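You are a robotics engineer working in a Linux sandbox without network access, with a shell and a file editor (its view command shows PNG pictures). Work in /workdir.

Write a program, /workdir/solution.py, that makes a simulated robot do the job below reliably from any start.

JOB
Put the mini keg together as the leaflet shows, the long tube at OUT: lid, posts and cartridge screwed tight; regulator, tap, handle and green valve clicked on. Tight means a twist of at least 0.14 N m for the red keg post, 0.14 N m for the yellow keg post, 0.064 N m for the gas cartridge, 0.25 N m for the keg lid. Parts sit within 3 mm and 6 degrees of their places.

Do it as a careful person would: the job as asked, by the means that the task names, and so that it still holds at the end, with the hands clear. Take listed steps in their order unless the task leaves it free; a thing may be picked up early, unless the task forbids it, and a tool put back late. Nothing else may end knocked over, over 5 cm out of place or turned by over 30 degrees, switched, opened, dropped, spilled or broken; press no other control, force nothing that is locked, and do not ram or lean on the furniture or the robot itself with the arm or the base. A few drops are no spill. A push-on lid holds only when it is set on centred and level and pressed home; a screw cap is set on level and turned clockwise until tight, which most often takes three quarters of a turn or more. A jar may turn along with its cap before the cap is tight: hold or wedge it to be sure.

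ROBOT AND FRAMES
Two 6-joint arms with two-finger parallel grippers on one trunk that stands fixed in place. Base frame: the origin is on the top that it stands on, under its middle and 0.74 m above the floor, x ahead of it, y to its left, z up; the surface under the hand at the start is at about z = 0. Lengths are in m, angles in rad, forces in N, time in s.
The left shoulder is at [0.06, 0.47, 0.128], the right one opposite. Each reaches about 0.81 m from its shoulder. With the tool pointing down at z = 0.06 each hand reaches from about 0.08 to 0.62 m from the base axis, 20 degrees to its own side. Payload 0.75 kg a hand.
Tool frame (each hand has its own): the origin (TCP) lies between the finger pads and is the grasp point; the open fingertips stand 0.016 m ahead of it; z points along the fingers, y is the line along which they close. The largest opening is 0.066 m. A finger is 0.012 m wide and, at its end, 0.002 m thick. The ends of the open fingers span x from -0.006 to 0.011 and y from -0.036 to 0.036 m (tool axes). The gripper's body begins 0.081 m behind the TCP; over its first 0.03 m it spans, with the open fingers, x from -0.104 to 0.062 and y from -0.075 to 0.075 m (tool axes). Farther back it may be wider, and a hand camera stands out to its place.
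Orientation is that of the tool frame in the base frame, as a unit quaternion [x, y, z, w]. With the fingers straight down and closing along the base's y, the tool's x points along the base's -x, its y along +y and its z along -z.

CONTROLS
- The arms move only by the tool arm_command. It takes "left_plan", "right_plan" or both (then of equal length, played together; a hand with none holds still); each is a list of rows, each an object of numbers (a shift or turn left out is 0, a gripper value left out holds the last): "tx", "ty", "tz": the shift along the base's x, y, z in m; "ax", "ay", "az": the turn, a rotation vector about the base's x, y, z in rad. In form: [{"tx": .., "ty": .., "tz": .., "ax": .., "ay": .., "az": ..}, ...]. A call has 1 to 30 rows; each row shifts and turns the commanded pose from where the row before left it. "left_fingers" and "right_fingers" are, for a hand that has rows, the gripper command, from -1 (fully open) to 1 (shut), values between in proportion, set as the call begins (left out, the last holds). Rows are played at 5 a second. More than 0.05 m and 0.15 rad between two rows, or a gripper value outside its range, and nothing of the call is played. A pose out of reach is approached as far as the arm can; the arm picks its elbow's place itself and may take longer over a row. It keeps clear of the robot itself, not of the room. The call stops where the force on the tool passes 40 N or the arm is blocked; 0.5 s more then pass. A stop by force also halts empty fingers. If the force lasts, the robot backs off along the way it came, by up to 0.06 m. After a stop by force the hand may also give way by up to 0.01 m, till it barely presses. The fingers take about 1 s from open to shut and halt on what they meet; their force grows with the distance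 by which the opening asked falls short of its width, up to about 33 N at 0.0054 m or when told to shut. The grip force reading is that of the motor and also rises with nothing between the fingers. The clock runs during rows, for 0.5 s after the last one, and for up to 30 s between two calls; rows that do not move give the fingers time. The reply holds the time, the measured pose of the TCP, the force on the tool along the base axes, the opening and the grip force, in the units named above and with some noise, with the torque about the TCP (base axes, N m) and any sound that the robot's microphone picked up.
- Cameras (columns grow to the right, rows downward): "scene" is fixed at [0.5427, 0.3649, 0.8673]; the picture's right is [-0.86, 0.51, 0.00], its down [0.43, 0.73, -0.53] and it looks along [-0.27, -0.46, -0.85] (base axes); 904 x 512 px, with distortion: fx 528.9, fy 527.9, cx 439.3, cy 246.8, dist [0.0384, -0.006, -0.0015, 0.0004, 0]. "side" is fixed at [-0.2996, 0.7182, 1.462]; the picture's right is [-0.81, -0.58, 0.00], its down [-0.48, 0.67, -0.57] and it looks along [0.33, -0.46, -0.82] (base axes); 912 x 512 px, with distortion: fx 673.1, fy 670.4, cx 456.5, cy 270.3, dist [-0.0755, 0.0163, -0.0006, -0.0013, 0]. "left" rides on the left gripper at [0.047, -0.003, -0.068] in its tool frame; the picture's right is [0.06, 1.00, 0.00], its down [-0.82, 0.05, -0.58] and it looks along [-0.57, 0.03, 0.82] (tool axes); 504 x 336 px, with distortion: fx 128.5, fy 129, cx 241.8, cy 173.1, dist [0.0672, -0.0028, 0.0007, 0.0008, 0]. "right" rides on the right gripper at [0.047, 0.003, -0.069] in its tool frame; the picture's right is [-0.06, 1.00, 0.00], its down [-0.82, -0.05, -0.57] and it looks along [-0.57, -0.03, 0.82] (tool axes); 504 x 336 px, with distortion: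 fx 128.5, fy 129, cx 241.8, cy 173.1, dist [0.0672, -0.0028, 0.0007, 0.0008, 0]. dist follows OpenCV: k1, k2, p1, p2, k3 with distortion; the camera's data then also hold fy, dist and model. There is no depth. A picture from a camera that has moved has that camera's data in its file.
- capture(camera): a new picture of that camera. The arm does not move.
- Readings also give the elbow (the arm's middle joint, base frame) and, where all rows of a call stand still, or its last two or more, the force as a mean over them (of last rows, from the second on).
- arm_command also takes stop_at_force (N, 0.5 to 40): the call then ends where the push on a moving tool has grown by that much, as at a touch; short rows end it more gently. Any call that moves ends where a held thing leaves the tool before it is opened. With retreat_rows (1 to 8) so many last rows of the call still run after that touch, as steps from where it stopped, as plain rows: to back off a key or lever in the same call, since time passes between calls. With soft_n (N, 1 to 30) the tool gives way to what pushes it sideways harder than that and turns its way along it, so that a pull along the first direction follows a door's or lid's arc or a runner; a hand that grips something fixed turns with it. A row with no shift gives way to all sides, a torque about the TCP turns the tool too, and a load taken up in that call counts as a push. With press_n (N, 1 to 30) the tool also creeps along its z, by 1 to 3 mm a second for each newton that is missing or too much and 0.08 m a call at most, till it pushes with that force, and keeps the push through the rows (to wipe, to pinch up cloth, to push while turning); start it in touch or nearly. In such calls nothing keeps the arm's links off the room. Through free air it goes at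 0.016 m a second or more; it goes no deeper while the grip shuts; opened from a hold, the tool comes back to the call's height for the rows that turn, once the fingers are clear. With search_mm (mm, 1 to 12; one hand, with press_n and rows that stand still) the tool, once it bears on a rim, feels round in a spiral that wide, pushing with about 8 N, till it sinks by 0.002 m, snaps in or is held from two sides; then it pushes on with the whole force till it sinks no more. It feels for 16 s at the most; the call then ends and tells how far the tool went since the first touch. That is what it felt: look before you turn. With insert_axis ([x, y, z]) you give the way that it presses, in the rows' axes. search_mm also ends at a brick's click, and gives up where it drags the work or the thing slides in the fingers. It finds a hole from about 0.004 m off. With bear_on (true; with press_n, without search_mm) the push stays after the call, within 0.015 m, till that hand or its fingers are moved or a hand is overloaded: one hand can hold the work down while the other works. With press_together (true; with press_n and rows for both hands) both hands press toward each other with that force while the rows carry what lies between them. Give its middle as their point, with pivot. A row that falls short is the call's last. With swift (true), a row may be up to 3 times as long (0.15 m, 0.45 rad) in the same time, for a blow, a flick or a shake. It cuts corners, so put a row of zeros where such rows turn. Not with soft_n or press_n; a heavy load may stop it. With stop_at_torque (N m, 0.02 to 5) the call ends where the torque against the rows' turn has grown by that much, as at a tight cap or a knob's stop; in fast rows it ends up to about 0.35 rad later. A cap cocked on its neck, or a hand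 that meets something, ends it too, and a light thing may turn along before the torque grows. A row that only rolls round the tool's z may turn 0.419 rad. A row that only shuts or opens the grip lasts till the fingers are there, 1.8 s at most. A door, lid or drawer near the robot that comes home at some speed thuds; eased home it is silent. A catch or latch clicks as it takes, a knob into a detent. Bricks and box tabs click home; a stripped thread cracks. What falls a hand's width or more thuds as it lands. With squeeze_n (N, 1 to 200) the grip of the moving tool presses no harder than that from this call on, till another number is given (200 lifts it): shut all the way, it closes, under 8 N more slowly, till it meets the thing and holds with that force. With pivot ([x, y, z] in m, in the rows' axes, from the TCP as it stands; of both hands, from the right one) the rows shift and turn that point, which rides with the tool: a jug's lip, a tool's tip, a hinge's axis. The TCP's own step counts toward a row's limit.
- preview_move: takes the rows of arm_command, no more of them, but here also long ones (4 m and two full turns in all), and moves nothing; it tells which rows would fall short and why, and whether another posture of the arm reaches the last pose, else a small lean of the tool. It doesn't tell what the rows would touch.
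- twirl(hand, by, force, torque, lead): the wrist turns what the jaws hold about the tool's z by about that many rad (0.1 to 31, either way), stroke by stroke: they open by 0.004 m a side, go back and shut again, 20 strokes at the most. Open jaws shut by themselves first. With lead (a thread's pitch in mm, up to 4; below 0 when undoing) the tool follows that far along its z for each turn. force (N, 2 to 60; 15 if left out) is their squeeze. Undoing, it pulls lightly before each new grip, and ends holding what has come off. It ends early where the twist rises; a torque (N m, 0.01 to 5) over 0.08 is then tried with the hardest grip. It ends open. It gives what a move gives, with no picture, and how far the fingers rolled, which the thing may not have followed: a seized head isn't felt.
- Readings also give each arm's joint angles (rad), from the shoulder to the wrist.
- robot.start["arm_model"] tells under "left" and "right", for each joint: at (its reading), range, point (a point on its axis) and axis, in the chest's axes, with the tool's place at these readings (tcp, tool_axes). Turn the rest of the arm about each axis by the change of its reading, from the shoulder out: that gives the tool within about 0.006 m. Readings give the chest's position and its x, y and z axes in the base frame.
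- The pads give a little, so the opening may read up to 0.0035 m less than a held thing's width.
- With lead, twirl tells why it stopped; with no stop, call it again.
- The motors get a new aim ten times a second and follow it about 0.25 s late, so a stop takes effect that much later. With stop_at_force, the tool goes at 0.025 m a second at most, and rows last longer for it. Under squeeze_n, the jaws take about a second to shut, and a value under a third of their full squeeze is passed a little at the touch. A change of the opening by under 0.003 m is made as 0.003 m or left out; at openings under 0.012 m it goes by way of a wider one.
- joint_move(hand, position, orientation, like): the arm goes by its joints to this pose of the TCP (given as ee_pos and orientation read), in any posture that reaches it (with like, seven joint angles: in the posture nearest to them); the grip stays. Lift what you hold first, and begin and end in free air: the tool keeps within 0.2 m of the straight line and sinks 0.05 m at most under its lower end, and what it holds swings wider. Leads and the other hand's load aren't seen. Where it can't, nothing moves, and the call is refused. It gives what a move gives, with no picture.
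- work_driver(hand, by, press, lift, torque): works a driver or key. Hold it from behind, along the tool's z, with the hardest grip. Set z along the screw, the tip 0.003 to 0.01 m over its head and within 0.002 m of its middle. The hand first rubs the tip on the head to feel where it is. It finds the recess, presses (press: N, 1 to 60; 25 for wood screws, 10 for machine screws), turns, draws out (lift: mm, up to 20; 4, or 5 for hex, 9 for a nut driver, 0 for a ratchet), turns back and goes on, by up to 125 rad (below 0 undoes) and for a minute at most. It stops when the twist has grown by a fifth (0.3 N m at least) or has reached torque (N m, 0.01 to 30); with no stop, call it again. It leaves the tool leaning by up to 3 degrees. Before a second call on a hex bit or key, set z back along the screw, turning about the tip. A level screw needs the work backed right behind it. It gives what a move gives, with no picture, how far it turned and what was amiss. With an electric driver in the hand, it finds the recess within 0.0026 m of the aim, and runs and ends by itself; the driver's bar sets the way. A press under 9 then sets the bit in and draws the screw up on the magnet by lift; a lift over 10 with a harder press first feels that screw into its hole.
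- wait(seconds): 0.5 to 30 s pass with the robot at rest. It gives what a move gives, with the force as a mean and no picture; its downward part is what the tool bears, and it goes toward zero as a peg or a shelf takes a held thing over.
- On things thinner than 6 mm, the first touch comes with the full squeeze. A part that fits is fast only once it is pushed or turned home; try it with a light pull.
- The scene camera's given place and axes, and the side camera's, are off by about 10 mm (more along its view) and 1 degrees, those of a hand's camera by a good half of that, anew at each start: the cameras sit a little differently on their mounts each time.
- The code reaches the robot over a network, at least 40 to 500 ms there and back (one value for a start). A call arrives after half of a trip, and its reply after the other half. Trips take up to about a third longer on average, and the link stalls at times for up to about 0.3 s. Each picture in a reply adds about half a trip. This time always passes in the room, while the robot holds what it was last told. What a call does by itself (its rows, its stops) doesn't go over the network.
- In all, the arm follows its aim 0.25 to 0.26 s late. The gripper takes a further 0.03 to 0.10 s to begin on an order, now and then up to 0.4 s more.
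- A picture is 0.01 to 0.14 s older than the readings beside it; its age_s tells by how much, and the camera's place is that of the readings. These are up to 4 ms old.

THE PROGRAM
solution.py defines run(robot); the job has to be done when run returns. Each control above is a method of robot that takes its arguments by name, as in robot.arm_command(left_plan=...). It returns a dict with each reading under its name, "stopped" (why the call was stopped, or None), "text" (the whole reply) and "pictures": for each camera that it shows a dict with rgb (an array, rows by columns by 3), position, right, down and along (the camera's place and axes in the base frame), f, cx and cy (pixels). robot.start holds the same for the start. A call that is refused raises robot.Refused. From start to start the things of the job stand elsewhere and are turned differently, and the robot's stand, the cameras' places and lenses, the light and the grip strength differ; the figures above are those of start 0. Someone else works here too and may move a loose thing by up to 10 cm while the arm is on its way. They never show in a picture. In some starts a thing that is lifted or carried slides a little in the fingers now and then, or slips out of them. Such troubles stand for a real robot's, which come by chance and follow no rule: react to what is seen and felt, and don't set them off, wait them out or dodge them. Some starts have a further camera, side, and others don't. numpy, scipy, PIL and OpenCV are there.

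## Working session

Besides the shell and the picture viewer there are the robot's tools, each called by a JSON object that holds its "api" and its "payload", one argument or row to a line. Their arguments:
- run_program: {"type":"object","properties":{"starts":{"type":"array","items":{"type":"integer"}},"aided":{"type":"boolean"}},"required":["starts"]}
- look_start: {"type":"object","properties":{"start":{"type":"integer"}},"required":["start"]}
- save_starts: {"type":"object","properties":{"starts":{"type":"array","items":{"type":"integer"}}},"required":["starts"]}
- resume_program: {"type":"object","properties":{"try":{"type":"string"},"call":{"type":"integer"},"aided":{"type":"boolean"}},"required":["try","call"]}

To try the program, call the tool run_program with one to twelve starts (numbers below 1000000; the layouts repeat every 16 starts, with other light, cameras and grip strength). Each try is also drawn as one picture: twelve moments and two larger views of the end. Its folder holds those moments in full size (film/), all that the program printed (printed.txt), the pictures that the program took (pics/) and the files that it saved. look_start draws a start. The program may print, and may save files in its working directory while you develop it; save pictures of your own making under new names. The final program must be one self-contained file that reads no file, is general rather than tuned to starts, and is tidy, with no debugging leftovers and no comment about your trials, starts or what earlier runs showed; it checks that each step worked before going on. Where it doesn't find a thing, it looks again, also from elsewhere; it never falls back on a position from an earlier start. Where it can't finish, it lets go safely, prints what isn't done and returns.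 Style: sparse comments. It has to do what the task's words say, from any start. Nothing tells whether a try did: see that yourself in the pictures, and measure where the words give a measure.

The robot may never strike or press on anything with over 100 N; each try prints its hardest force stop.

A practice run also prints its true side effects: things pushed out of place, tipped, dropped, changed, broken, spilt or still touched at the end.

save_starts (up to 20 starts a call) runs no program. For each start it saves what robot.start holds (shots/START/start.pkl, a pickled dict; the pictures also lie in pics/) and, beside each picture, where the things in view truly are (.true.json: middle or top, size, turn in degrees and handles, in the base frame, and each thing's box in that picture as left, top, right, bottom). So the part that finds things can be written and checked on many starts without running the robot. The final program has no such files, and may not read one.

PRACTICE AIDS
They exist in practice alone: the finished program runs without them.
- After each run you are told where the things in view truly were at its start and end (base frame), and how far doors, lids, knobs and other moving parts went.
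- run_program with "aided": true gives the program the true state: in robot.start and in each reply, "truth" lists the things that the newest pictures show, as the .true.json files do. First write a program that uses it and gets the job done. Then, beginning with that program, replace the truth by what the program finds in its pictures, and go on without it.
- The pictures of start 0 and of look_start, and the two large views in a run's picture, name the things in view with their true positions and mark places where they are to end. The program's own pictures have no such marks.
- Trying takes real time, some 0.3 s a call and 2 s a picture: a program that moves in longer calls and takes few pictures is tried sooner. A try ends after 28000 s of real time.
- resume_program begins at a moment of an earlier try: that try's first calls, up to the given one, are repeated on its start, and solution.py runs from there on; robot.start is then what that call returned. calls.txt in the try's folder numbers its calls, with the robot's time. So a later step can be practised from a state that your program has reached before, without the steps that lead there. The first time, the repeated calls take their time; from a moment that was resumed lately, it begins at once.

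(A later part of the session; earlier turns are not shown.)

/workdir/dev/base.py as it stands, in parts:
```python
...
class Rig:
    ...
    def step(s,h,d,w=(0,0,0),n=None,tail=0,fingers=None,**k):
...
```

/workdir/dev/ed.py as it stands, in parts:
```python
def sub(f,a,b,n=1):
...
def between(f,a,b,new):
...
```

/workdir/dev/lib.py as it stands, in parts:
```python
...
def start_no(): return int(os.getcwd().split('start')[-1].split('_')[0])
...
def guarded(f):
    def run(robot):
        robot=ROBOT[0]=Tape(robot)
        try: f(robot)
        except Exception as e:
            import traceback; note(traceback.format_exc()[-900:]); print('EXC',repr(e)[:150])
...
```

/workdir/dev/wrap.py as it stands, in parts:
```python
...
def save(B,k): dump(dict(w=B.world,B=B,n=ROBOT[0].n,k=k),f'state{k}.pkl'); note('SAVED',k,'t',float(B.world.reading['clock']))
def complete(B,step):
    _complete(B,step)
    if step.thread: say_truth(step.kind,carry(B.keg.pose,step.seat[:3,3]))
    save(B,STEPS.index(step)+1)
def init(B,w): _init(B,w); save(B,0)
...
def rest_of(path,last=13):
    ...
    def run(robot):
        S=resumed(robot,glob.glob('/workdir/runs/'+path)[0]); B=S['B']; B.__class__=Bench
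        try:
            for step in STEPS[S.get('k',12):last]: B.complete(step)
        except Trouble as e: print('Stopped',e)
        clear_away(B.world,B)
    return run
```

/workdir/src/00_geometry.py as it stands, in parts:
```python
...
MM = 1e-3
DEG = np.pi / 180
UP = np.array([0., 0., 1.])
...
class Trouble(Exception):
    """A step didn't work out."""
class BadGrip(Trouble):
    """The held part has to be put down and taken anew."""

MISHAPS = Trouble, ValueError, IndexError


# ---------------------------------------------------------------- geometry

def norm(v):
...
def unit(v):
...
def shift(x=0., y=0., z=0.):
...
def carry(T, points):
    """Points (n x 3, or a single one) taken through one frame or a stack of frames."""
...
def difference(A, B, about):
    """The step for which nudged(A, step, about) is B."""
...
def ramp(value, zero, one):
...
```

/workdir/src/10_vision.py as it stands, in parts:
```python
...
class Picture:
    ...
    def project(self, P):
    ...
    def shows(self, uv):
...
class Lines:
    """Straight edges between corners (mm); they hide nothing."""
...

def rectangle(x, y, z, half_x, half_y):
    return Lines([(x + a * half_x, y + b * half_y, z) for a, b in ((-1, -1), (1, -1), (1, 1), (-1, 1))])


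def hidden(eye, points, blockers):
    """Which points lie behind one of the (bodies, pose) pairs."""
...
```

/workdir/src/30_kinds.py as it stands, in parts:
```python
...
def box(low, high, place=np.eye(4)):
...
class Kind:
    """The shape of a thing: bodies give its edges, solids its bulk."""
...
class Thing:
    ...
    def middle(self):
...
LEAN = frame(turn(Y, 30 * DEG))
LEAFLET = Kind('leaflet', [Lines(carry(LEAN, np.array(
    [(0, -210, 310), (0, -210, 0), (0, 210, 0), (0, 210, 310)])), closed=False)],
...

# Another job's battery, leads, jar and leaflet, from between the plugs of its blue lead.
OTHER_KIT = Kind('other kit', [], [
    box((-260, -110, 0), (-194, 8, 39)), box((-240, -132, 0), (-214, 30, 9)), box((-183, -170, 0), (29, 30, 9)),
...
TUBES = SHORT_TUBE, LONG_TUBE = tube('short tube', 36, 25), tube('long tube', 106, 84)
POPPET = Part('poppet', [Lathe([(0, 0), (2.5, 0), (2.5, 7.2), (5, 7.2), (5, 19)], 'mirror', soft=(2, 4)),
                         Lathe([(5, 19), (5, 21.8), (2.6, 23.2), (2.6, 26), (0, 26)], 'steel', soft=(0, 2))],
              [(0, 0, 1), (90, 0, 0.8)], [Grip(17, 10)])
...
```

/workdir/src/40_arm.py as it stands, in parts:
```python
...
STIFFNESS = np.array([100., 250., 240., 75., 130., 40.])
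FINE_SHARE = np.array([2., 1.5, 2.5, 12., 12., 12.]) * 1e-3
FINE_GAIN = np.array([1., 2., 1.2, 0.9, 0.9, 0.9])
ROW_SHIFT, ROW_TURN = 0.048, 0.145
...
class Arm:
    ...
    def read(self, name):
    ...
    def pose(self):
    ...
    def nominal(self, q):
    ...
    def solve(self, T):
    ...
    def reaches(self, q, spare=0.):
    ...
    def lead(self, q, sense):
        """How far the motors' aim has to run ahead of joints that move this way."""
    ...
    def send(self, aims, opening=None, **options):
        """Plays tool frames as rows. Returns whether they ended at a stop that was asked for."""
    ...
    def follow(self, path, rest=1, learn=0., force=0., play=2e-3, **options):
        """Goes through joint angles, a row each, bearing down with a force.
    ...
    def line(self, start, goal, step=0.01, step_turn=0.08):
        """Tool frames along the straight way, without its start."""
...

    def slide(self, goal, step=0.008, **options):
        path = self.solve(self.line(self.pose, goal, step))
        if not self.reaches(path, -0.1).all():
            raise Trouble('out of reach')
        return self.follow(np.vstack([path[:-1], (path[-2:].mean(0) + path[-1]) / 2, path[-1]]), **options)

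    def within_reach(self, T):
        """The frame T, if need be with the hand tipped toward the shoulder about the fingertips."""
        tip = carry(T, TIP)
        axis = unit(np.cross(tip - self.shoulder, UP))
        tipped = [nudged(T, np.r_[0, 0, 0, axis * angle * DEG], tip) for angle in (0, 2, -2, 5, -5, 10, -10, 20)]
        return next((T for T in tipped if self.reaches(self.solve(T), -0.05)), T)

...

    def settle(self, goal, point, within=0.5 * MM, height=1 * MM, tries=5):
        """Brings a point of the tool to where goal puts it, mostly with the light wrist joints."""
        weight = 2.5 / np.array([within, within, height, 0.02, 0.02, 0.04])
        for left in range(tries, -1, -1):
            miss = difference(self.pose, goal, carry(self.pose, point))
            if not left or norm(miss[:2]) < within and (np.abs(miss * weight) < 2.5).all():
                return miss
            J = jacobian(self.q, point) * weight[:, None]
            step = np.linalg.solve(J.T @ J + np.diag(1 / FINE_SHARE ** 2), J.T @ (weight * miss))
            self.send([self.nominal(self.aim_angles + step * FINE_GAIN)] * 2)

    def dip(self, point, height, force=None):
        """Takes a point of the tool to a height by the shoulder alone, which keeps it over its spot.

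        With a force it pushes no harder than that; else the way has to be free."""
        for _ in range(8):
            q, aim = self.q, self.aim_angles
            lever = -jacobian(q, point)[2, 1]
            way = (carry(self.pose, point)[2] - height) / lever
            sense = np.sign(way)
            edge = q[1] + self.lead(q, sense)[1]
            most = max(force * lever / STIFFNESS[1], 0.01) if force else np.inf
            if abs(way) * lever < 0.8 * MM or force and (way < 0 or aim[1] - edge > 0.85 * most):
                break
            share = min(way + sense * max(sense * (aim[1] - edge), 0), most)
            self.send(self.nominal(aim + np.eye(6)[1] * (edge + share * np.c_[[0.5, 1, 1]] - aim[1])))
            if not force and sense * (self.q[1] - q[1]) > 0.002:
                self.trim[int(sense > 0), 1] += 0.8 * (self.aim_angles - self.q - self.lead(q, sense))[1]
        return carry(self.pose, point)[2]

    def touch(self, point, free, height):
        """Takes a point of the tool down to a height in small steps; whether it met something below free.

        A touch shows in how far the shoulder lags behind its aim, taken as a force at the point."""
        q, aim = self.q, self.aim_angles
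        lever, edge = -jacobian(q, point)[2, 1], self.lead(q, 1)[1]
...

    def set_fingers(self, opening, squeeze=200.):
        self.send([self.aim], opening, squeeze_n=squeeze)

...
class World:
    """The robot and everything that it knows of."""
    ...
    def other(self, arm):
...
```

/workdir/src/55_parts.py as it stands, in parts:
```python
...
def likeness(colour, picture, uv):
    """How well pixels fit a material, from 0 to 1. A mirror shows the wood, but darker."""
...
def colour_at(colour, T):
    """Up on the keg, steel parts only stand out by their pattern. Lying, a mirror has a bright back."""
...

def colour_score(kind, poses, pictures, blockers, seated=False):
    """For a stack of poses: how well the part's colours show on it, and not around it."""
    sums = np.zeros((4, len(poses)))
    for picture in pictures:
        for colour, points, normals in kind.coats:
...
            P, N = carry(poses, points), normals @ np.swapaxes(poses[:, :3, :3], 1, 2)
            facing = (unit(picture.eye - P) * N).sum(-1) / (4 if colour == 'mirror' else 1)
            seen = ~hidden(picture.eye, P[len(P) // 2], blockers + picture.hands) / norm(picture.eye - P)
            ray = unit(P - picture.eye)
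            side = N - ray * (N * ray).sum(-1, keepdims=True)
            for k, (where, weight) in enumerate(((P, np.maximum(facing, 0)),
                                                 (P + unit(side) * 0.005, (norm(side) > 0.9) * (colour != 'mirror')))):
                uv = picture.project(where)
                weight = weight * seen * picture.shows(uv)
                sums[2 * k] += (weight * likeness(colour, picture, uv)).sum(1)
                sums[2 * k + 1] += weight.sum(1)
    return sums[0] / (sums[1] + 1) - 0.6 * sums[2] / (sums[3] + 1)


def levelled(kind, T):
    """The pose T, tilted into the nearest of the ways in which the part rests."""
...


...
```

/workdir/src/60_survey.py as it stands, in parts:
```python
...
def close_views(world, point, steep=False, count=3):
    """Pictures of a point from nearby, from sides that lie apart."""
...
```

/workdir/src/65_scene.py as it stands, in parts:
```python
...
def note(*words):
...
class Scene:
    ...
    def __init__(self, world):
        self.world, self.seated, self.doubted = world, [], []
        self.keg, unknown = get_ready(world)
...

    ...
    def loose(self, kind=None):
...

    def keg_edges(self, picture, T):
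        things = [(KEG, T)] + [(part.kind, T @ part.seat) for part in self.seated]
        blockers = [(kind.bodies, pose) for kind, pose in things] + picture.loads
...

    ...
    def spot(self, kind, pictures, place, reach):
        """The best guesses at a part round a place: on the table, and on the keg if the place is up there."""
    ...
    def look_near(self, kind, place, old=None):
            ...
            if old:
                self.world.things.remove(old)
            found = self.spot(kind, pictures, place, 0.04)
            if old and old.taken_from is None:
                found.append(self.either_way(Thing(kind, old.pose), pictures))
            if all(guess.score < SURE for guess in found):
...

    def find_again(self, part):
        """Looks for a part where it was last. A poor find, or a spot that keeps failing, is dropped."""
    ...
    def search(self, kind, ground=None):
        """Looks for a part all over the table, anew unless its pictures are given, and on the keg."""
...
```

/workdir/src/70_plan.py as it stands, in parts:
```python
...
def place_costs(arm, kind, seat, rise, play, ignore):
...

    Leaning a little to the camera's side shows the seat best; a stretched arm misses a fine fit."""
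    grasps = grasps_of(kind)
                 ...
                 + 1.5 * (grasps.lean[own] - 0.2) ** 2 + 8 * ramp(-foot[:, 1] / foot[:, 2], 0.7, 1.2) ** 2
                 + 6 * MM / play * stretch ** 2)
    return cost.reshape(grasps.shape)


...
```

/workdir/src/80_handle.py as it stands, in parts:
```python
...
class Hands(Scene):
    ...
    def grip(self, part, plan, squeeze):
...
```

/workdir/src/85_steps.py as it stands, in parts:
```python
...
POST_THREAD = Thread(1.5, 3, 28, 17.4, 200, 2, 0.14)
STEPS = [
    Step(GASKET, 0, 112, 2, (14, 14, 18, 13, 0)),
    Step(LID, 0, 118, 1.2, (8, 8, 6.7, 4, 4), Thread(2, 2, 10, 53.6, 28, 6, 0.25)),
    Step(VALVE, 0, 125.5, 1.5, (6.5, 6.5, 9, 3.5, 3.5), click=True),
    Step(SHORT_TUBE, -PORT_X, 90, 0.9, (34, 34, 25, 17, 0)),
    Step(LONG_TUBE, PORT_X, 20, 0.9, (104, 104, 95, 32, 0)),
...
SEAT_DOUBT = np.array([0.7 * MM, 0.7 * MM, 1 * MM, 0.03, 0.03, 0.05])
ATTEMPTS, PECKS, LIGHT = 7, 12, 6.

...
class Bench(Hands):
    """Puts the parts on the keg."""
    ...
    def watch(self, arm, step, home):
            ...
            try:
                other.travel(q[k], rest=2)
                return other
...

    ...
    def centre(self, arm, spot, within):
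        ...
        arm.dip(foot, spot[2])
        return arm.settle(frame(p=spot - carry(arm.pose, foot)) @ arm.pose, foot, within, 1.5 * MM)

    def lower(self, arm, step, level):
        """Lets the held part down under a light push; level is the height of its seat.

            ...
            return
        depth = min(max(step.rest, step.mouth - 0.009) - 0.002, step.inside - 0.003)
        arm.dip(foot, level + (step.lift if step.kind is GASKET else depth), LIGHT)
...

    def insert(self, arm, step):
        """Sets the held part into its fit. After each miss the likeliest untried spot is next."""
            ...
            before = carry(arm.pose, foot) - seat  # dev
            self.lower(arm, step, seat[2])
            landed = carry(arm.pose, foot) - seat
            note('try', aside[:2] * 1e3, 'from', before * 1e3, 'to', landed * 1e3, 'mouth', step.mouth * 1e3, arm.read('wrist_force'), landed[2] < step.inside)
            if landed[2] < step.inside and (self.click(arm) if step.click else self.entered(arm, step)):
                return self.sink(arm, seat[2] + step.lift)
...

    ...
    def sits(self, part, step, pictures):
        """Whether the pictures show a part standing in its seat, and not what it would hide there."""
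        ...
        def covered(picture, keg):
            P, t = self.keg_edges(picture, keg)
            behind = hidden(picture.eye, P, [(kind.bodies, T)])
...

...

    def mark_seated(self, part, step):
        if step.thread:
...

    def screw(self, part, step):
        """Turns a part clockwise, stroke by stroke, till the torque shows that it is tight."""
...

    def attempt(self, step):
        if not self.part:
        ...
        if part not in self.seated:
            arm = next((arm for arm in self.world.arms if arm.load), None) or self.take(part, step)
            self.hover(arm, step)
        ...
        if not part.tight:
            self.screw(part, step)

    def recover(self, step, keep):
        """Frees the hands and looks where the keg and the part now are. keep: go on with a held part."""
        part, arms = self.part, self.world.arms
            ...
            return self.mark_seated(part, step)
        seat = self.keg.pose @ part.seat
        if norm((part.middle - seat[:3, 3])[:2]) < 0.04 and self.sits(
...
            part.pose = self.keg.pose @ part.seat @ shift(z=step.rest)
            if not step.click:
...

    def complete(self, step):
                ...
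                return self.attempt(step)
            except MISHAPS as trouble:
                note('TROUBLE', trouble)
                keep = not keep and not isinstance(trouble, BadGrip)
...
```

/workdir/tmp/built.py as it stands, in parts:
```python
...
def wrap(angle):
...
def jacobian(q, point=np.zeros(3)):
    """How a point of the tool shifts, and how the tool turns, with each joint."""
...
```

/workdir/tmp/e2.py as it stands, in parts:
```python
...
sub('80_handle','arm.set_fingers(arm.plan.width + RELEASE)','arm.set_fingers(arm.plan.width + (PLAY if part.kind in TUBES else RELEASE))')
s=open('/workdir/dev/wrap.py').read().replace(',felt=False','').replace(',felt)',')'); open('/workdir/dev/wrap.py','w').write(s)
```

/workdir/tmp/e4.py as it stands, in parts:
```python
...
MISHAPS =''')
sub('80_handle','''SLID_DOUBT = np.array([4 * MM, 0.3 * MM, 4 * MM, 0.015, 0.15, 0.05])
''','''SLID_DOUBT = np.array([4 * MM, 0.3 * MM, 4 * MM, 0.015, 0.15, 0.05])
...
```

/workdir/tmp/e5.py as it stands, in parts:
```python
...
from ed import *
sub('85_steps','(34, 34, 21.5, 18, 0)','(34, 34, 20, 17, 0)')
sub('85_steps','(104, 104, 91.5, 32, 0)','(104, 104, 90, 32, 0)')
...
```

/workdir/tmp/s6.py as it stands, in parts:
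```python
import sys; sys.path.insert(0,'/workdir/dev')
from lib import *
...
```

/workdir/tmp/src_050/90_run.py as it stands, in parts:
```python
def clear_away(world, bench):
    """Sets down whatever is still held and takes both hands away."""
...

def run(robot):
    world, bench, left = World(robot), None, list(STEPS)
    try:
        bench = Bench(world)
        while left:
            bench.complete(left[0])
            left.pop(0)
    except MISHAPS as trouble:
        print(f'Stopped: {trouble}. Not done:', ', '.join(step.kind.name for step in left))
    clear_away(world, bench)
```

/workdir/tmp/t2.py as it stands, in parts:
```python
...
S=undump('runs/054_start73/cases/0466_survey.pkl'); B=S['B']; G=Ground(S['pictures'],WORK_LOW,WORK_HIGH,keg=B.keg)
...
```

View /workdir/tmp/a.png

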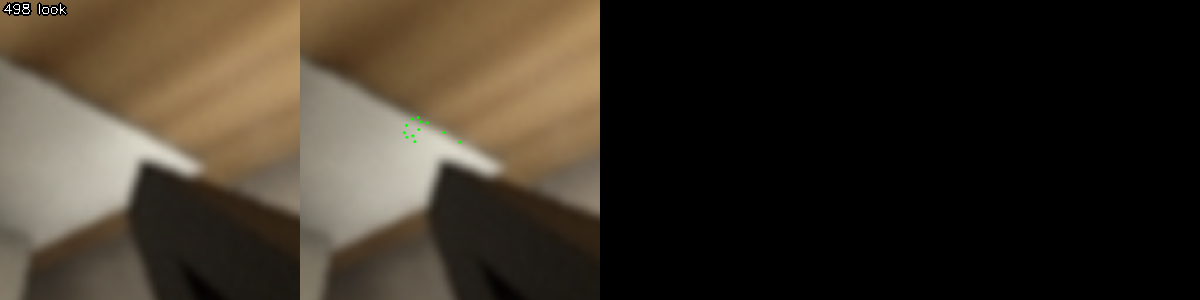

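```bash
cd /workdir && cat > tmp/e.py <<'EOF'
import sys; sys.path.insert(0,'/workdir/dev')
from ed import *
f='00_geometry.py'
sub(f,'''

MISHAPS = Trouble, ValueError, IndexError
''','')
f='10_vision.py'
sub(f,'''def rectangle(''','''class Sheet(Hull):
    """A flat sheet with four corners (mm); all its edges show but the last."""

    def __init__(self, corners):
        lines = Lines(corners, closed=False)
        super().__init__(np.vstack([lines.v, lines.v + [0.2 * MM, 0, 0]]))
        self.middle, self.outline = lines.middle, lines.outline


def rectangle(''')
f='30_kinds.py'
between(f,"LEAFLET = Kind(","\n# Another job","""LEAFLET = Kind('leaflet', [Sheet(carry(LEAN, np.array([(0, -210, 310), (0, -210, 0), (0, 210, 0), (0, 210, 310)])))],
               [box((0, -212, 0), (120, 212, 315), LEAN)])
""")
f='55_parts.py'
between(f,"def colour_score(","def levelled",'''def colour_score(kind, poses, pictures, blockers, seated=False):
    """For a stack of poses: how well the part's colours show on it, and not around it."""
    sums = np.zeros((4, len(poses)))
    for picture in pictures:
        for colour, points, normals in kind.coats:
            colour = colour if seated else colour_at(colour, poses[0])
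            P, N = carry(poses, points), normals @ np.swapaxes(poses[:, :3, :3], 1, 2)
            ray = unit(P - picture.eye)
            facing = np.maximum(-(ray * N).sum(-1), 0) / (4 if colour == 'mirror' else 1)
            seen = ~hidden(picture.eye, P[len(P) // 2], blockers + picture.hands) / norm(picture.eye - P)
            side = N - ray * (N * ray).sum(-1, keepdims=True)
            around = P + unit(side) * 0.005, (norm(side) > 0.9) * (colour != 'mirror'), 1.8 if colour == 'glint' else 0.6
            for k, (where, weight, worth) in enumerate(((P, facing, 1), around)):
                uv = picture.project(where)
                weight = weight * seen * picture.shows(uv)
                sums[2 * k] += worth * (weight * likeness(colour, picture, uv)).sum(1)
                sums[2 * k + 1] += weight.sum(1)
    return sums[0] / (sums[1] + 1) - sums[2] / (sums[3] + 1)


''')
f='65_scene.py'
sub(f,'''                self.world.things.remove(old)
            found =''','''                self.world.things.remove(old)
            if not pictures:
                return None
            found =''')
f='40_arm.py'
between(f,"    def slide(","    def within_reach",'''    def slide(self, goal, step=0.008, within=0.013, **options):
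        path = self.solve(self.line(self.pose, goal, step))
        if not self.reaches(path, -0.1).all():
            raise Trouble('out of reach')
        self.follow(np.vstack([path[:-1], (path[-2:].mean(0) + path[-1]) / 2, path[-1]]), 2, **options)
        if norm((self.pose - goal)[:3, 3]) > 0.004: note('SHORT', (self.pose - goal)[:3, 3] * 1e3, within * 1e3)
        if norm((self.pose - goal)[:3, 3]) > within:
            raise BadGrip('something holds the hand up')

''')
between(f,"    def settle(","    def dip(",'''    def correction(self, miss, point, weight, share=FINE_SHARE):
        """The change of the motors' aim that makes up for a small miss, mostly with the light wrist joints."""
        J = jacobian(self.q, point) * weight[:, None]
        return FINE_GAIN * np.linalg.solve(J.T @ J + np.diag(1 / share ** 2), J.T @ (weight * miss))

    def settle(self, goal, point, within=0.5 * MM, height=1 * MM, tries=5):
        """Brings a point of the tool to where goal puts it."""
        weight = 2.5 / np.array([within, within, height, 0.02, 0.02, 0.04])
        for _ in range(tries):
            miss = difference(self.pose, goal, carry(self.pose, point))
            if norm(miss[:2]) < within and (np.abs(miss * weight) < 2.5).all():
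                break
            self.send([self.nominal(self.aim_angles + self.correction(miss, point, weight))] * 2)

''')
between(f,"    def touch(","    def set_fingers",'''    def touch(self, point, spot):
        """Lets a point of the tool down through a spot in small steps; whether it met something there.

        A touch shows in how far the shoulder lags behind its aim, taken as a force at the point."""
        q, aim = self.q, self.aim_angles
        lever, edge = -jacobian(q, point)[2, 1], self.lead(q, 1)[1]
        aim[1], lags = q[1] + edge + MM / lever, [0.8]
        weight, share = 2.5 / np.array([0.4 * MM, 0.4 * MM, 1.5 * MM, 0.02, 0.02, 0.04]), FINE_SHARE * STEERING
        log = []  # dev
        for count in itertools.count():
            miss = (spot - carry(self.pose, point)) * [1, 1, 0]
            steer = count < 24 and count % 3 < 2 and norm(miss) > 0.6 * MM and carry(self.pose, point)[2] > spot[2] - MM
            if steer:
                aim += 0.7 * self.correction(np.r_[miss, 0, 0, 0], point, weight, share)
            else:
                aim[1] += 1.1 * MM / lever
            self.send([self.nominal(aim)])
            lag, above = (aim[1] - self.q[1] - edge) * STIFFNESS[1] / lever, carry(self.pose, point)[2] - spot[2]
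            log.append(f'{"s" * int(steer)}{above * 1e3:.1f}/{lag:.1f}/{norm((spot - carry(self.pose, point))[:2]) * 1e3:.1f}')  # dev
            if above > 2 * MM:
                lags.append(lag)
            if above < -3 * MM or lag > (9 if above > 2 * MM else np.mean(lags) + 3):
                note('touch', ' '.join(log), above >= -3 * MM)
                return above >= -3 * MM

''')
sub(f,"FINE_GAIN = ","STEERING = np.array([1., 0.01, 0.5, 1., 1., 1.])\nFINE_GAIN = ")
import re,glob
for g in ('40_arm','80_handle','85_steps'):
    p=f'/workdir/src/{g}.py'; s=open(p).read()
    s='\n'.join(l.replace(', rest=2','') if '.slide(' in l else l for l in s.split('\n')); open(p,'w').write(s)
f='70_plan.py'
sub(f,'''                 + 6 * MM / play * stretch ** 2)''','''                 + 6 * MM / play * stretch ** 2 + 4 * ramp(np.abs(grasps.lean[own]), 70 * DEG, 90 * DEG))''')
sub(f,'''    Leaning a little to the camera's side shows the seat best; a stretched arm misses a fine fit."""''','''    Leaning a little to the camera's side shows the seat best; a level hand or a stretched arm
    misses a fine fit."""''')
f='85_steps.py'
sub(f,"@ arm.pose, step=0.005, learn=0.5)","@ arm.pose, 0.005, 0.006, learn=0.5)")
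sub(f,"return arm.settle(frame","arm.settle(frame")
between(f,"    def lower(","        depth = min",'''    def lower(self, arm, step, seat):
        """Lets the held part down toward its seat under a light push.

        A slender part would swing in the fingers under that push, so it first feels for the rim."""
        foot, level = arm.grip[:3, 3], seat[2]
        if step.slender and arm.touch(foot, seat + UP * step.mouth):
            return
''')
sub(f,"self.lower(arm, step, seat[2])","self.lower(arm, step, seat + aside)")
sub(f,'''            if landed[2] < step.inside and (''','''            if norm((landed - aside)[:2]) > 0.007:
                raise BadGrip(f'the {step.kind.name} was pushed aside')
            if landed[2] < step.inside and (''')
sub(f,'''                arm.slide(shift(z=-down) @ start, step=0.005, learn=0.5)
                note('sink', down * 1e3, (arm.pose[:3, 3] - start[:3, 3]) * 1e3, arm.read('wrist_force'))
                if arm.pose[2, 3] > start[2, 3] - down + 0.007:
                    raise Trouble('the tube sticks')
''','''                arm.slide(shift(z=-down) @ start, step=0.005, learn=0.5)
                note('sink', down * 1e3, (arm.pose[:3, 3] - start[:3, 3]) * 1e3, arm.read('wrist_force'))
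''')
sub(f,'''    def mark_seated(''','''    def inspect(self, part, step, steep=False):
        """Looks from several sides whether a part stands in its seat."""
        top = carry(self.keg.pose @ part.seat, UP * part.kind.height)
        return self.sits(part, step, close_views(self.world, top, steep or part.kind in TUBES))

    def mark_seated(''')
between(f,"    def attempt(","            arm = next(",'''    def poppet_stands(self, step):
        """Before a post hides it: whether its poppet is still in the port. If not, that step is open again."""
        under = next(other for other in STEPS if other.kind is POPPET and other.seat[0, 3] == step.seat[0, 3])
        poppet = self.done[under]
        if self.inspect(poppet, under) or self.inspect(poppet, under, steep=True):
            return True
        self.seated.remove(self.done.pop(under))
        self.find_again(poppet)
        return False

    def fetch(self, step):
        """The part for a step. One that is nowhere to be found may have slipped into its seat."""
        parts = self.loose(step.kind) or [self.search(step.kind)]
        part = max(parts, key=lambda part: part.middle[1]) if parts[0] else Thing(step.kind, self.keg.pose @ step.seat)
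        part.seat = step.seat
        if not parts[0]:
            if not self.inspect(part, step):
                raise Trouble(f'the {step.kind.name} was not found')
            self.world.things.append(part)
            if not step.click:
                self.mark_seated(part, step)
        return part

    def attempt(self, step):
        part = self.part = self.part or self.fetch(step)
        if part not in self.seated:
            if step.thread is POST_THREAD and not any(arm.load for arm in self.world.arms):
                if not self.poppet_stands(step):
                    return
''')
sub(f,'''            self.screw(part, step)

''','''            self.screw(part, step)
        self.done[step] = part

''')
sub(f,'''        if norm((part.middle - seat[:3, 3])[:2]) < 0.04 and self.sits(
                part, step, close_views(self.world, carry(seat, UP * part.kind.height), part.kind in TUBES)):
''','''        if norm((part.middle - seat[:3, 3])[:2]) < 0.04 and self.inspect(part, step):
''')
sub(f,"        seat = self.keg.pose @ part.seat\n        if norm((part.middle - seat[:3, 3])[:2])","        if norm((part.middle - carry(self.keg.pose, part.seat[:3, 3]))[:2])")
sub(f,"except MISHAPS as trouble:\n                note('TROUBLE', trouble)","except Exception as trouble:\n                note('TROUBLE', trouble if isinstance(trouble, Trouble) else __import__('traceback').format_exc())")
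sub('65_scene.py',"self.world, self.seated, self.doubted = world, [], []","self.world, self.seated, self.doubted, self.done = world, [], [], {}")
between('90_run.py',"def run(",None,'''def run(robot):
    world, bench, left = World(robot), None, STEPS
    try:
        bench = Bench(world)
        for _ in range(len(STEPS) + SETBACKS):
            if left:
                bench.complete(left[0])
                left = [step for step in STEPS if step not in bench.done]
    except Exception as trouble:
        print(f'Stopped: {trouble}.')
    if left:
        print('Not done:', ', '.join(step.kind.name for step in left))
    clear_away(world, bench)
''')
sub('90_run.py',"except MISHAPS as","except Exception as")
sub('85_steps.py',"ATTEMPTS, PECKS, LIGHT = 7, 12, 6.","ATTEMPTS, SETBACKS, PECKS, LIGHT = 7, 6, 12, 6.")
EOF
python tmp/e.py; grep -n "slide(" src/*.py | cut -c1-170; grep -n "MISHAPS\|settle(" src/*.py dev/*.py | cut -c1-150
```

```text
src/40_arm.py:154:    def slide(self, goal, step=0.008, within=0.013, **options):
src/40_arm.py:171:        self.slide(self.within_reach(self.pose @ shift(z=-distance)))
src/80_handle.py:64:        arm.slide(look() @ shift(z=-0.01))
src/80_handle.py:67:        arm.slide(goal)
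src/80_handle.py:89:        arm.slide(arm.within_reach(shift(z=rise + 0.01) @ arm.pose))
src/80_handle.py:104:        arm.slide(arm.within_reach(shift(z=-low) @ pose @ inverse(arm.grip)), step=0.005)
src/80_handle.py:123:            arm.slide(arm.within_reach(shift(z=rise) @ arm.pose))
src/85_steps.py:108:        arm.slide(shift(z=step.clear + 0.008) @ self.aim(arm), step=0.004, learn=0.8)
src/85_steps.py:112:            arm.slide(shift(z=step.mouth - step.clear + 0.003) @ arm.pose, 0.005, 0.006, learn=0.5)
src/85_steps.py:140:                arm.slide(shift(z=step.mouth + 0.007) @ home, step=0.004, learn=0.5)
src/85_steps.py:172:                arm.slide(shift(z=-down) @ start, step=0.005, learn=0.5)
src/85_steps.py:192:        arm.slide(shift(z=0.02) @ down)
src/85_steps.py:194:        arm.slide(down, step=0.004)
src/40_arm.py:253:    def settle(self, goal, point, within=0.5 * MM, height=1 * MM, tries=5):
src/80_handle.py:66:        arm.settle(goal @ shift(z=-0.01), TIP, 0.7 * MM, 2 * MM, 2)
src/80_handle.py:68:        arm.settle(goal, TIP, 0.7 * MM, 1 * MM, 2)
src/85_steps.py:118:        arm.settle(frame(p=spot - carry(arm.pose, foot)) @ arm.pose, foot, within, 1.5 * MM)
src/85_steps.py:193:        arm.settle(shift(z=0.02) @ down, TIP, 1 * MM, 2 * MM, 2)
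src/85_steps.py:269:            arm.settle(part.pose @ plan.tool, UP * DEPTHS[1], 0.6 * MM, 1.5 * MM, 3)
dev/smoke.py:6:lib.shown=lambda *a:None; lib.MISHAPS=Trouble
```

```bash
cd /workdir && cat > tmp/e.py <<'EOF'
import sys; sys.path.insert(0,'/workdir/dev')
from ed import *
f='65_scene.py'
sub(f,'''    def keg_edges(self, picture, T):
        things = [(KEG, T)] + [(part.kind, T @ part.seat) for part in self.seated]''','''    def keg_edges(self, picture, T, without=None):
        things = [(KEG, T)] + [(part.kind, T @ part.seat) for part in self.seated if part is not without]''')
sub('85_steps.py',"P, t = self.keg_edges(picture, keg)","P, t = self.keg_edges(picture, keg, part)")
p='/workdir/dev/wrap.py'; s=open(p).read()
s=s.replace('''        try:
            for step in STEPS[S.get('k',12):last]: B.complete(step)
''','''        B.done=dict(zip(STEPS,B.seated))
        for t in B.world.things:
            if t.kind.name=='leaflet': t.kind=LEAFLET
        try:
            for _ in range(16):
                left=[s for s in STEPS[:last] if s not in B.done]
                if left: B.complete(left[0])
''').replace("save(B,STEPS.index(step)+1)","save(B,len(B.done))")
open(p,'w').write(s)
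EOF
python tmp/e.py; cat dev/smoke.py; python tmp/t2.py 2>&1 | cut -c1-200; python tmp/p4.py | cut -c1-220
```

```text
"""replays each step of a run with the present source until the calls part ways"""
import sys; sys.path.insert(0,'/workdir/dev')
import lib,traceback
from lib import *
run=glob.glob('/workdir/runs/'+sys.argv[1]+'*')[0]; out='/workdir/tmp/smoke'; os.system(f'rm -rf {out}; mkdir -p {out}'); os.chdir(out)
lib.shown=lambda *a:None; lib.MISHAPS=Trouble
R=ROBOT[0]=Replay(run)
for k in map(int,sys.argv[2:]) if sys.argv[2:] else range(13):
    S=undump(f'{run}/state{k}.pkl',R); R.n=S['n']; S['w'].robot=R; B=S['B']; B.doubted=[]
    for p in B.seated: p.tight=True
    try: B.complete(STEPS[k]); print(k,'ok',R.n)
    except AssertionError as e: print(k,'parted',S['n'],e)
    except Exception: print(k,traceback.format_exc()[-500:])
Traceback (most recent call last):
  File "/workdir/tmp/t2.py", line 10, in <module>
    s=g.score; g=B.either_way(g,P); a=g.pose[:3,2]
      ^^^^^^^
AttributeError: 'list' object has no attribute 'score'. Did you mean: 'sort'?
start49 B3 gas 80 lid 84 gre 61 sho 81 lon 65 pop 70 66 red 67 yel 64 reg 57 tap 57 han 63 car 59
start50 B3 gas 76 lid 85 gre 57 sho 84 lon 80 pop 63 55 red 67 yel 66 reg 51 tap 54 han 61 car 63
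start51 B3 gas 47 lid 78 gre 74 sho 71 lon 74 pop 66 55 red 60 yel 70 reg 52 tap 58 han 60 car 68
start52 B3 gas 67 lid 84 gre 68 sho 80 lon 75[6] pop 68 66 red 57 yel 61 reg 62 tap 42 han 68 car 70
start53 B3 gas 61 lid 86 gre 69 sho 77 lon 81 pop 66 56 red 68 yel 63[5] reg 54 tap 54 han 69 car 72
start55 B3 gas 70 lid 80 gre 64 sho 84 lon 82 pop 64[5] 57 red 68 yel 65 reg 55 tap 58 han 71[5] car 76
start56 B3 gas 66 lid 85 gre 70 sho 72 lon 80 pop 68 62 red 69 yel 67 reg 59 tap 58 han 63 car 82
start57 B3 gas 79 lid 86[6] gre 65 sho 59[9] lon 84[6] pop 56[8] 55[7] red 64[5] yel 63 reg 50 tap 58 han 66[7] car 78
start58 B3 gas 37 lid 81 gre 66 sho 69 lon 80 pop 65 54 red 66 yel 59 reg 54 tap 53 han 59 car 75
start59 B3 gas 84 lid 83 gre 65 sho 63 lon 67 pop 55 53 red 56 yel 68 reg 49 tap 46 han 64 car 56
_survey B3 sho 34[6] lon 56[6] pop 62 38
```

```bash
cd /workdir && cat > solution.py <<'EOF'
import sys; sys.path.insert(0,'/workdir/dev')
from wrap import *
def run(robot):
    path,last={73:('050_start73/state3.pkl',9),76:('052_start76/dropped.pkl',7),77:('052_start77/dropped.pkl',7),78:('052_start78/dropped.pkl',7),79:('052_start79/dropped.pkl',10)}[start_no()]
    rest_of(path,last)(robot)
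EOF
```

```text
(no output)
```

{"api": "resume_program", "payload": {
  "try": "050_start73",
  "call": 353,
  "aided": true
}}

```text
start 73: the program ran to its end; ended at 1646 s after 554 calls; force stops 0; side effects: none; picture: runs/060_start73/film.png
truly, at the start (base frame, m): mini keg middle [0.346, -0.119, 0.063], turned -94.0 degrees; short dip tube middle [0.581, 0.184, 0.018], turned -46.0 degrees; long dip tube middle [0.407, 0.16, 0.057], turned -83.0 degrees; poppet valve middle [0.465, 0.015, 0.013], turned 80.0 degrees; poppet valve middle [0.489, 0.092, 0.013], turned 123.0 degrees; lid gasket middle [0.187, -0.392, 0.003], turned -43.0 degrees; keg lid middle [0.357, -0.401, 0.007], turned 29.0 degrees; relief valve middle [0.172, -0.233, 0.009], turned 41.0 degrees; red keg post middle [0.333, 0.022, 0.013], turned -84.0 degrees; yellow keg post middle [0.128, -0.176, 0.013], turned -39.0 degrees; gas regulator middle [0.186, -0.081, 0.014], turned -7.0 degrees; tap coupler middle [0.455, -0.466, 0.01], turned -3.0 degrees; tap handle middle [0.496, -0.144, 0.011], turned -32.0 degrees; gas cartridge middle [0.115, 0.087, 0.009], turned -164.0 degrees; pear brew jar middle [0.482, 0.532, 0.061], turned -90.0 degrees; white plug middle [0.399, 0.431, 0.006], turned -180.0 degrees
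truly, at the end (base frame, m): mini keg middle [0.346, -0.119, 0.063], turned -92.0 degrees; short dip tube middle [0.348, -0.061, 0.108], turned -92.0 degrees; long dip tube middle [0.344, -0.177, 0.073], turned 0.0 degrees; poppet valve middle [0.344, -0.177, 0.132], turned 106.0 degrees; poppet valve middle [0.348, -0.061, 0.132], turned 45.0 degrees; lid gasket middle [0.346, -0.119, 0.115], turned -135.0 degrees; keg lid middle [0.346, -0.119, 0.125], turned 70.0 degrees; relief valve middle [0.346, -0.119, 0.136], turned -46.0 degrees; red keg post middle [0.348, -0.061, 0.129], turned 171.0 degrees; yellow keg post middle [0.344, -0.177, 0.129], turned -24.0 degrees; gas regulator middle [0.186, -0.081, 0.014], turned -7.0 degrees; tap coupler middle [0.455, -0.466, 0.01], turned -3.0 degrees; tap handle middle [0.496, -0.144, 0.011], turned -32.0 degrees; gas cartridge middle [0.115, 0.087, 0.009], turned -164.0 degrees; white plug middle [0.359, 0.431, 0.006], turned -180.0 degrees; pear brew jar middle [0.482, 0.532, 0.061], turned -90.0 degrees
```

{"api": "resume_program", "payload": {
  "try": "052_start76",
  "call": 456,
  "aided": true
}}

```text
start 76: the program ran to its end; ended at 1649 s after 330 calls; force stops 0; side effects: none; picture: runs/061_start76/film.png
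truly, at the start (base frame, m): mini keg middle [0.298, -0.081, 0.063], turned -86.0 degrees; short dip tube middle [0.458, 0.22, 0.018], turned 59.0 degrees; long dip tube middle [0.398, 0.204, 0.057], turned -90.0 degrees; poppet valve middle [0.218, 0.08, 0.013], turned -25.0 degrees; poppet valve middle [0.451, -0.035, 0.013], turned 174.0 degrees; lid gasket middle [0.096, -0.011, 0.003], turned -47.0 degrees; keg lid middle [0.258, -0.364, 0.007], turned 163.0 degrees; relief valve middle [0.439, -0.096, 0.009], turned -148.0 degrees; red keg post middle [0.334, 0.071, 0.013], turned 52.0 degrees; yellow keg post middle [0.302, -0.293, 0.013], turned -144.0 degrees; gas regulator middle [0.295, 0.208, 0.014], turned 91.0 degrees; tap coupler middle [0.363, -0.314, 0.01], turned -120.0 degrees; tap handle middle [0.116, -0.318, 0.011], turned -93.0 degrees; gas cartridge middle [0.288, 0.132, 0.009], turned 22.0 degrees; pear brew jar middle [0.432, 0.582, 0.061], turned -90.0 degrees; white plug middle [0.309, 0.481, 0.006], turned -180.0 degrees
truly, at the end (base frame, m): mini keg middle [0.297, -0.081, 0.063], turned -86.0 degrees; short dip tube middle [0.294, -0.024, 0.108], turned 23.0 degrees; long dip tube middle [0.301, -0.139, 0.073], turned -42.0 degrees; poppet valve middle [0.302, -0.139, 0.132], turned -87.0 degrees; poppet valve middle [0.294, -0.024, 0.132], turned -180.0 degrees; lid gasket middle [0.298, -0.081, 0.115], turned 47.0 degrees; keg lid middle [0.297, -0.081, 0.125], turned 64.0 degrees; relief valve middle [0.297, -0.082, 0.136], turned -24.0 degrees; red keg post middle [0.334, 0.071, 0.013], turned 52.0 degrees; yellow keg post middle [0.248, -0.286, 0.011], turned 141.0 degrees; gas regulator middle [0.295, 0.208, 0.014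], turned 91.0 degrees; tap coupler middle [0.363, -0.314, 0.01], turned -120.0 degrees; tap handle middle [0.116, -0.318, 0.011], turned -93.0 degrees; gas cartridge middle [0.288, 0.132, 0.009], turned 22.0 degrees; white lead middle [0.329, 0.384, 0.003]; pear brew jar middle [0.432, 0.582, 0.061], turned -90.0 degrees
```

```bash
cd /workdir && for r in 060_start73 061_start76; do echo == $r; grep -v " keg 0\.\| load \|stroke\| fit \|watch\|shut\|SAVED" runs/$r/log.txt | cut -c1-230 | head -70; done
```

```text
== 060_start73
 353 ==== short tube left cost 1.33 lean 37.50 depth -3.00 at [0.0 0.0 35.0] yaw 30.00
 367 SLID
 369 SLID
 371 upright 13.76
 384 touch 2.4/0.4/0.1 2.0/0.6/0.5 0.7/0.0/1.2 s-1.3/-0.6/0.5 -1.3/0.1/0.6 -1.4/0.7/0.5 -1.5/1.3/0.3 -2.1/1.4/0.6 -4.0/0.9/0.7 False
 385 try [0.0 0.0] from [-0.2 0.1 37.8] to [0.7 -0.1 21.3] mouth 34.00 [-2.7 4.5 -0.4] True
 386 SLID
 386 IN seen [0.5 4.0 24.1]
 387 SHORT [0.9 -2.6 3.9] 13.00
 387 sink 7.02 [0.9 -2.6 -3.1] [8.5 -15.3 -1.5]
 391 TRUTH short tube [-58.1 1.0 108.0] yaw -94.00 tilt 0 keg [346.0 -118.0 63.0] -92.00 0 
 391 TROUBLE the short tube is not in its seat
 405 flange 0.80 0.08 [1.2 1.5 0.0]
 405 TRUTH short tube [-58.1 1.0 108.0] yaw -94.00 tilt 0 keg [346.0 -118.0 63.0] -92.00 0 
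 405 ==== long tube right cost 2.68 lean -52.50 depth 8.00 at [0.0 -0.0 84.0] yaw 180.00
 428 upright 2.11
 443 touch 5.2/3.5/1.8 s3.3/-0.3/1.0 2.3/-0.3/1.0 s1.8/-1.5/0.6 1.8/0.4/0.7 1.9/2.1/0.7 s1.9/2.0/0.7 s1.8/1.8/0.7 1.8/3.7/0.8 s1.8/3.7/0.8 s1.8/3.6/0.7 1.8/5.6/0.7 True
 443 try [0.0 0.0] from [0.2 -0.1 109.5] to [-0.3 0.6 105.8] mouth 104.00 [-0.8 -1.1 4.7] False
 448 upright 1.66
 466 touch 3.2/-0.2/0.4 1.9/-0.7/0.5 1.3/0.2/0.6 s1.2/-0.0/0.8 s1.1/-0.1/0.8 1.1/1.7/0.7 s0.1/0.4/0.5 -0.9/0.4/0.6 -1.7/0.9/0.6 -2.2/2.2/0.4 -4.2/0.6/0.3 False
 470 try [0.0 -0.2] from [0.4 0.1 109.1] to [-0.1 -1.2 91.3] mouth 104.00 [-2.9 -1.7 1.0] True
 472 IN seen [3.7 -7.3 94.2]
 473 sink 19.97 [-1.5 1.3 -18.8] [0.3 1.7 3.0]
 474 sink 39.94 [-2.0 1.7 -37.9] [0.1 1.4 3.3]
 475 SHORT [-2.6 2.8 4.5] 13.00
 475 sink 59.91 [-2.6 2.8 -55.5] [-1.6 0.9 8.1]
 478 SHORT [1.4 -2.6 -3.3] 13.00
 480 flange 0.83 0.38 [2.7 -0.6 0.0]
 480 TRUTH long tube [58.1 -1.0 73.0] yaw -1.00 tilt 0 keg [346.0 -118.0 63.0] -92.00 0 
 480 ==== poppet left cost 0.84 lean 37.50 depth 11.00 at [-0.0 0.0 17.0] yaw 15.00
 526 touch s1.7/-0.6/0.9 s1.5/-0.8/1.1 1.6/-0.1/1.0 s1.6/-0.2/0.9 s1.6/-0.4/0.8 1.3/0.1/0.8 s0.6/-0.3/0.4 0.8/0.4/0.2 0.5/0.7/0.6 s0.4/0.6/0.9 s0.6/0.4/1.4 0.4/1.0/1.5 s-0.5/0.9/0.8 s-1.3/1.1/1.0 -1.6/1.5/0.9 -2.0/2.0/1.0 -4.6/1.2
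 530 try [0.0 0.0] from [0.9 -1.3 12.1] to [0.3 -0.7 0.4] mouth 7.00 [-2.4 5.3 9.5] True
 532 IN seen [0.4 -0.7 -0.7]
 537 sits poppet 0.20 0.17 2 [-0.1 0.1 -0.3 2.6 -2.6 0.0]
 537 TRUTH poppet [-57.0 0.0 132.0] yaw 46.00 tilt 0 keg [346.0 -118.0 63.0] -92.00 0 
 537 ==== poppet right cost 2.07 lean 22.50 depth 13.50 at [-0.0 0.0 17.0] yaw 120.00
 576 touch 1.7/-0.2/0.7 s1.6/-0.4/0.7 1.4/0.9/0.6 0.0/0.5/0.7 s0.1/0.2/0.6 -0.1/1.6/0.6 -0.2/3.1/0.6 -4.8/-2.2/0.2 False
 579 try [0.0 0.0] from [0.1 -0.2 11.0] to [0.2 0.4 1.5] mouth 7.00 [-5.3 -5.8 8.2] True
 581 IN seen [0.9 1.0 0.9]
 586 sits poppet 0.31 0.18 2 [0.1 0.1 -0.4 -3.6 -0.2 -0.1]
 586 TRUTH poppet [57.0 -0.0 132.0] yaw 108.00 tilt 1 keg [346.0 -118.0 63.0] -92.00 0 
 593 sits poppet 0.39 0.33 3 [-0.0 -0.1 -0.3 -3.2 -1.9 -0.2]
 593 TRUTH poppet [-57.0 0.0 132.0] yaw 46.00 tilt 0 keg [346.0 -118.0 63.0] -92.00 0 
 593 ==== red post right cost inf lean -172.50 depth 13.50 at [0.0 -0.0 9.0] yaw 0.00
 593 relay 1.21 0.14 left -97.50 [178.1 236.3 12.9]
 612 ==== red post left cost 1.08 lean 52.50 depth 8.00 at [0.0 0.0 25.0] yaw 60.00
 617 SHORT [-0.2 -2.5 10.2] 13.00
 625 SLID
 629 SLID
 632 SLID
 638 SLID
 647 try [0.0 0.0] from [0.1 0.8 11.9] to [0.7 0.3 6.3] mouth 11.30 [-6.8 11.7 8.3] True
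 649 SLID
 649 IN seen [-0.5 0.3 6.8]
 654 sits red post 0.47 0.18 2 [-0.1 0.1 0.6 22.6 36.3 -0.1]
 654 TRUTH red post [-58.0 -1.0 134.0] yaw 171.00 tilt 0 keg [347.0 -118.0 63.0] -93.00 0 
 741 TRUTH red post [-58.1 1.0 129.0] yaw 171.00 tilt 0 keg [345.0 -118.0 63.0] -92.00 0 
 747 sits poppet 0.27 0.38 3 [0.0 0.4 0.2 -6.2 -5.2 -0.0]
 747 TRUTH poppet [57.0 -0.0 132.0] yaw 108.00 tilt 0 keg [345.0 -118.0 63.0] -92.00 0 
 747 ==== yellow post right cost 1.28 lean 52.50 depth 8.00 at [0.0 0.0 25.0] yaw 225.00
 767 SLID
 770 SLID
 775 SLID
 784 try [0.0 0.0] from [0.1 -0.6 13.2] to [0.5 0.7 12.5] mouth 11.30 [-4.2 -2.1 8.4] False
 789 SLID
 797 try [-0.2 -0.2] from [-1.0 -0.2 13.4] to [-0.4 0.2 13.1] mouth 11.30 [-2.3 -3.6 7.6] False
 801 SLID
 812 try [0.0 -0.5] from [0.1 -0.0 13.7] to [1.8 -2.3 5.7] mouth 11.30 [-2.0 -5.2 10.1] True
 814 SLID
 814 IN seen [-1.4 0.7 6.5]
== 061_start76
 456 SEARCH short tube
 498 look short tube [517.7 167.9 17.6] NOTHING
 504 look short tube [542.4 167.8 18.0] 0.31 0.29 [669.4 142.8 5.2] -0.20 err [425, 206, -112] tilt 86
 511 look short tube [550.2 167.6 17.5] NOTHING
 518 look short tube [298.9 -81.1 124.0] 0.58 0.63 [244.7 -63.5 119.6] 0.09 err [1, -1, 3] tilt 86
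 524 look short tube [244.7 -63.5 119.6] 0.55 0.61 [244.8 -63.2 119.8] 0.09 err [1, 0, 3] tilt 86
 524 ==== short tube left cost 4.60 lean -67.50 depth 13.50 at [0.0 -0.0 25.0] yaw 315.00
 575 touch s4.1/1.0/1.2 s4.1/1.0/1.1 2.6/0.2/1.1 s1.9/-0.7/1.0 s2.0/-0.7/1.0 1.9/0.3/0.6 s1.8/0.3/0.7 s2.0/0.1/0.6 2.1/1.1/0.8 s1.8/0.8/0.8 s1.7/0.8/0.8 1.5/1.6/0.8 s1.4/1.1/0.9 s1.0/0.8/0.8 0.8/1.7/0.8 s0.0/0.2/1.3 s0.0/0.2/1.3 -
 578 try [0.0 0.0] from [-0.6 0.2 38.0] to [-1.9 -0.3 19.2] mouth 34.00 [-3.9 2.0 0.6] True
 580 IN seen [0.0 0.4 20.5]
 585 flange 0.81 0.34 [-1.8 -2.1 0.0]
 585 TRUTH short tube [-57.1 -0.0 108.0] yaw 25.00 tilt 0 keg [297.0 -81.0 63.0] -86.00 0 
 585 ==== long tube left cost 2.62 lean 45.00 depth 13.50 at [0.0 -0.0 84.0] yaw 165.00
 619 touch s2.8/0.6/1.5 s2.7/0.2/1.5 0.3/-0.7/1.5 s-0.2/-1.2/1.5 s-1.9/-1.2/1.3 -2.1/-0.7/1.4 -2.3/-0.2/1.3 -2.5/0.4/1.0 -3.8/0.4/1.1 False
 621 try [0.0 0.0] from [0.2 1.1 106.8] to [0.8 0.6 88.7] mouth 104.00 [-0.9 5.4 -2.4] True
 623 IN seen [-0.2 0.5 88.8]
 624 sink 18.95 [0.1 -0.3 -17.6] [3.8 -9.3 0.7]
 625 sink 37.91 [-1.0 0.3 -38.6] [0.8 -1.5 2.3]
 626 sink 56.86 [-0.5 0.3 -57.2] [-1.0 0.3 2.0]
 631 TRUTH long tube [58.1 -0.1 73.0] yaw -42.00 tilt 0 keg [297.0 -81.0 63.0] -86.00 0 
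 631 TROUBLE the long tube is not in its seat
 645 flange 0.81 0.32 [-0.3 2.1 0.0]
 645 TRUTH long tube [58.1 -0.1 73.0] yaw -42.00 tilt 0 keg [297.0 -81.0 63.0] -86.00 0 
 645 ==== poppet left cost 0.75 lean 37.50 depth 11.00 at [0.0 0.0 17.0] yaw 90.00
 679 touch 2.1/0.4/0.8 s0.6/-0.5/0.4 0.4/0.2/0.2 0.5/0.9/0.6 -2.2/-0.0/0.8 -3.0/0.0/0.6 -3.5/0.3/0.4 False
 684 try [0.0 0.0] from [0.1 0.4 10.0] to [1.0 -0.8 0.1] mouth 7.00 [-2.9 6.9 9.7] True
 686 IN seen [0.8 -0.7 0.3]
 691 sits poppet 0.20 0.22 2 [-0.1 0.2 -0.3 1.3 -5.8 0.0]
 691 TRUTH poppet [-57.1 1.0 132.0] yaw -180.00 tilt 0 keg [297.0 -81.0 63.0] -86.00 0 
 691 SEARCH poppet
 734 look poppet [298.8 -82.8 124.0] 0.50 0.50 [322.0 -127.5 118.9] 0.00 err [1, 0, 2] tilt 90
 740 look poppet [322.0 -127.5 118.9] 0.53 0.55 [321.9 -127.6 118.8] 0.00 err [1, -1, 2] tilt 90
 740 ==== poppet right cost 7.08 lean -75.00 depth 13.50 at [0.0 -0.0 17.0] yaw 225.00
 769 touch 1.8/-0.7/0.2 1.0/-0.5/0.9 -0.8/-1.0/1.0 s-1.7/-4.0/0.7 -1.7/-1.9/0.7 -3.4/-3.0/1.0 False
 775 try [0.0 0.0] from [-0.0 0.3 11.0] to [0.8 0.5 3.7] mouth 7.00 [-5.6 -5.2 14.7] True
 777 SLID
 777 IN seen [-2.6 3.2 -2.9]
 782 sits poppet 0.25 0.19 2 [0.2 0.2 0.5 -2.1 6.7 0.1]
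 782 TRUTH poppet [58.2 0.9 132.0] yaw -87.00 tilt 0 keg [297.0 -81.0 63.0] -86.00 0 
```

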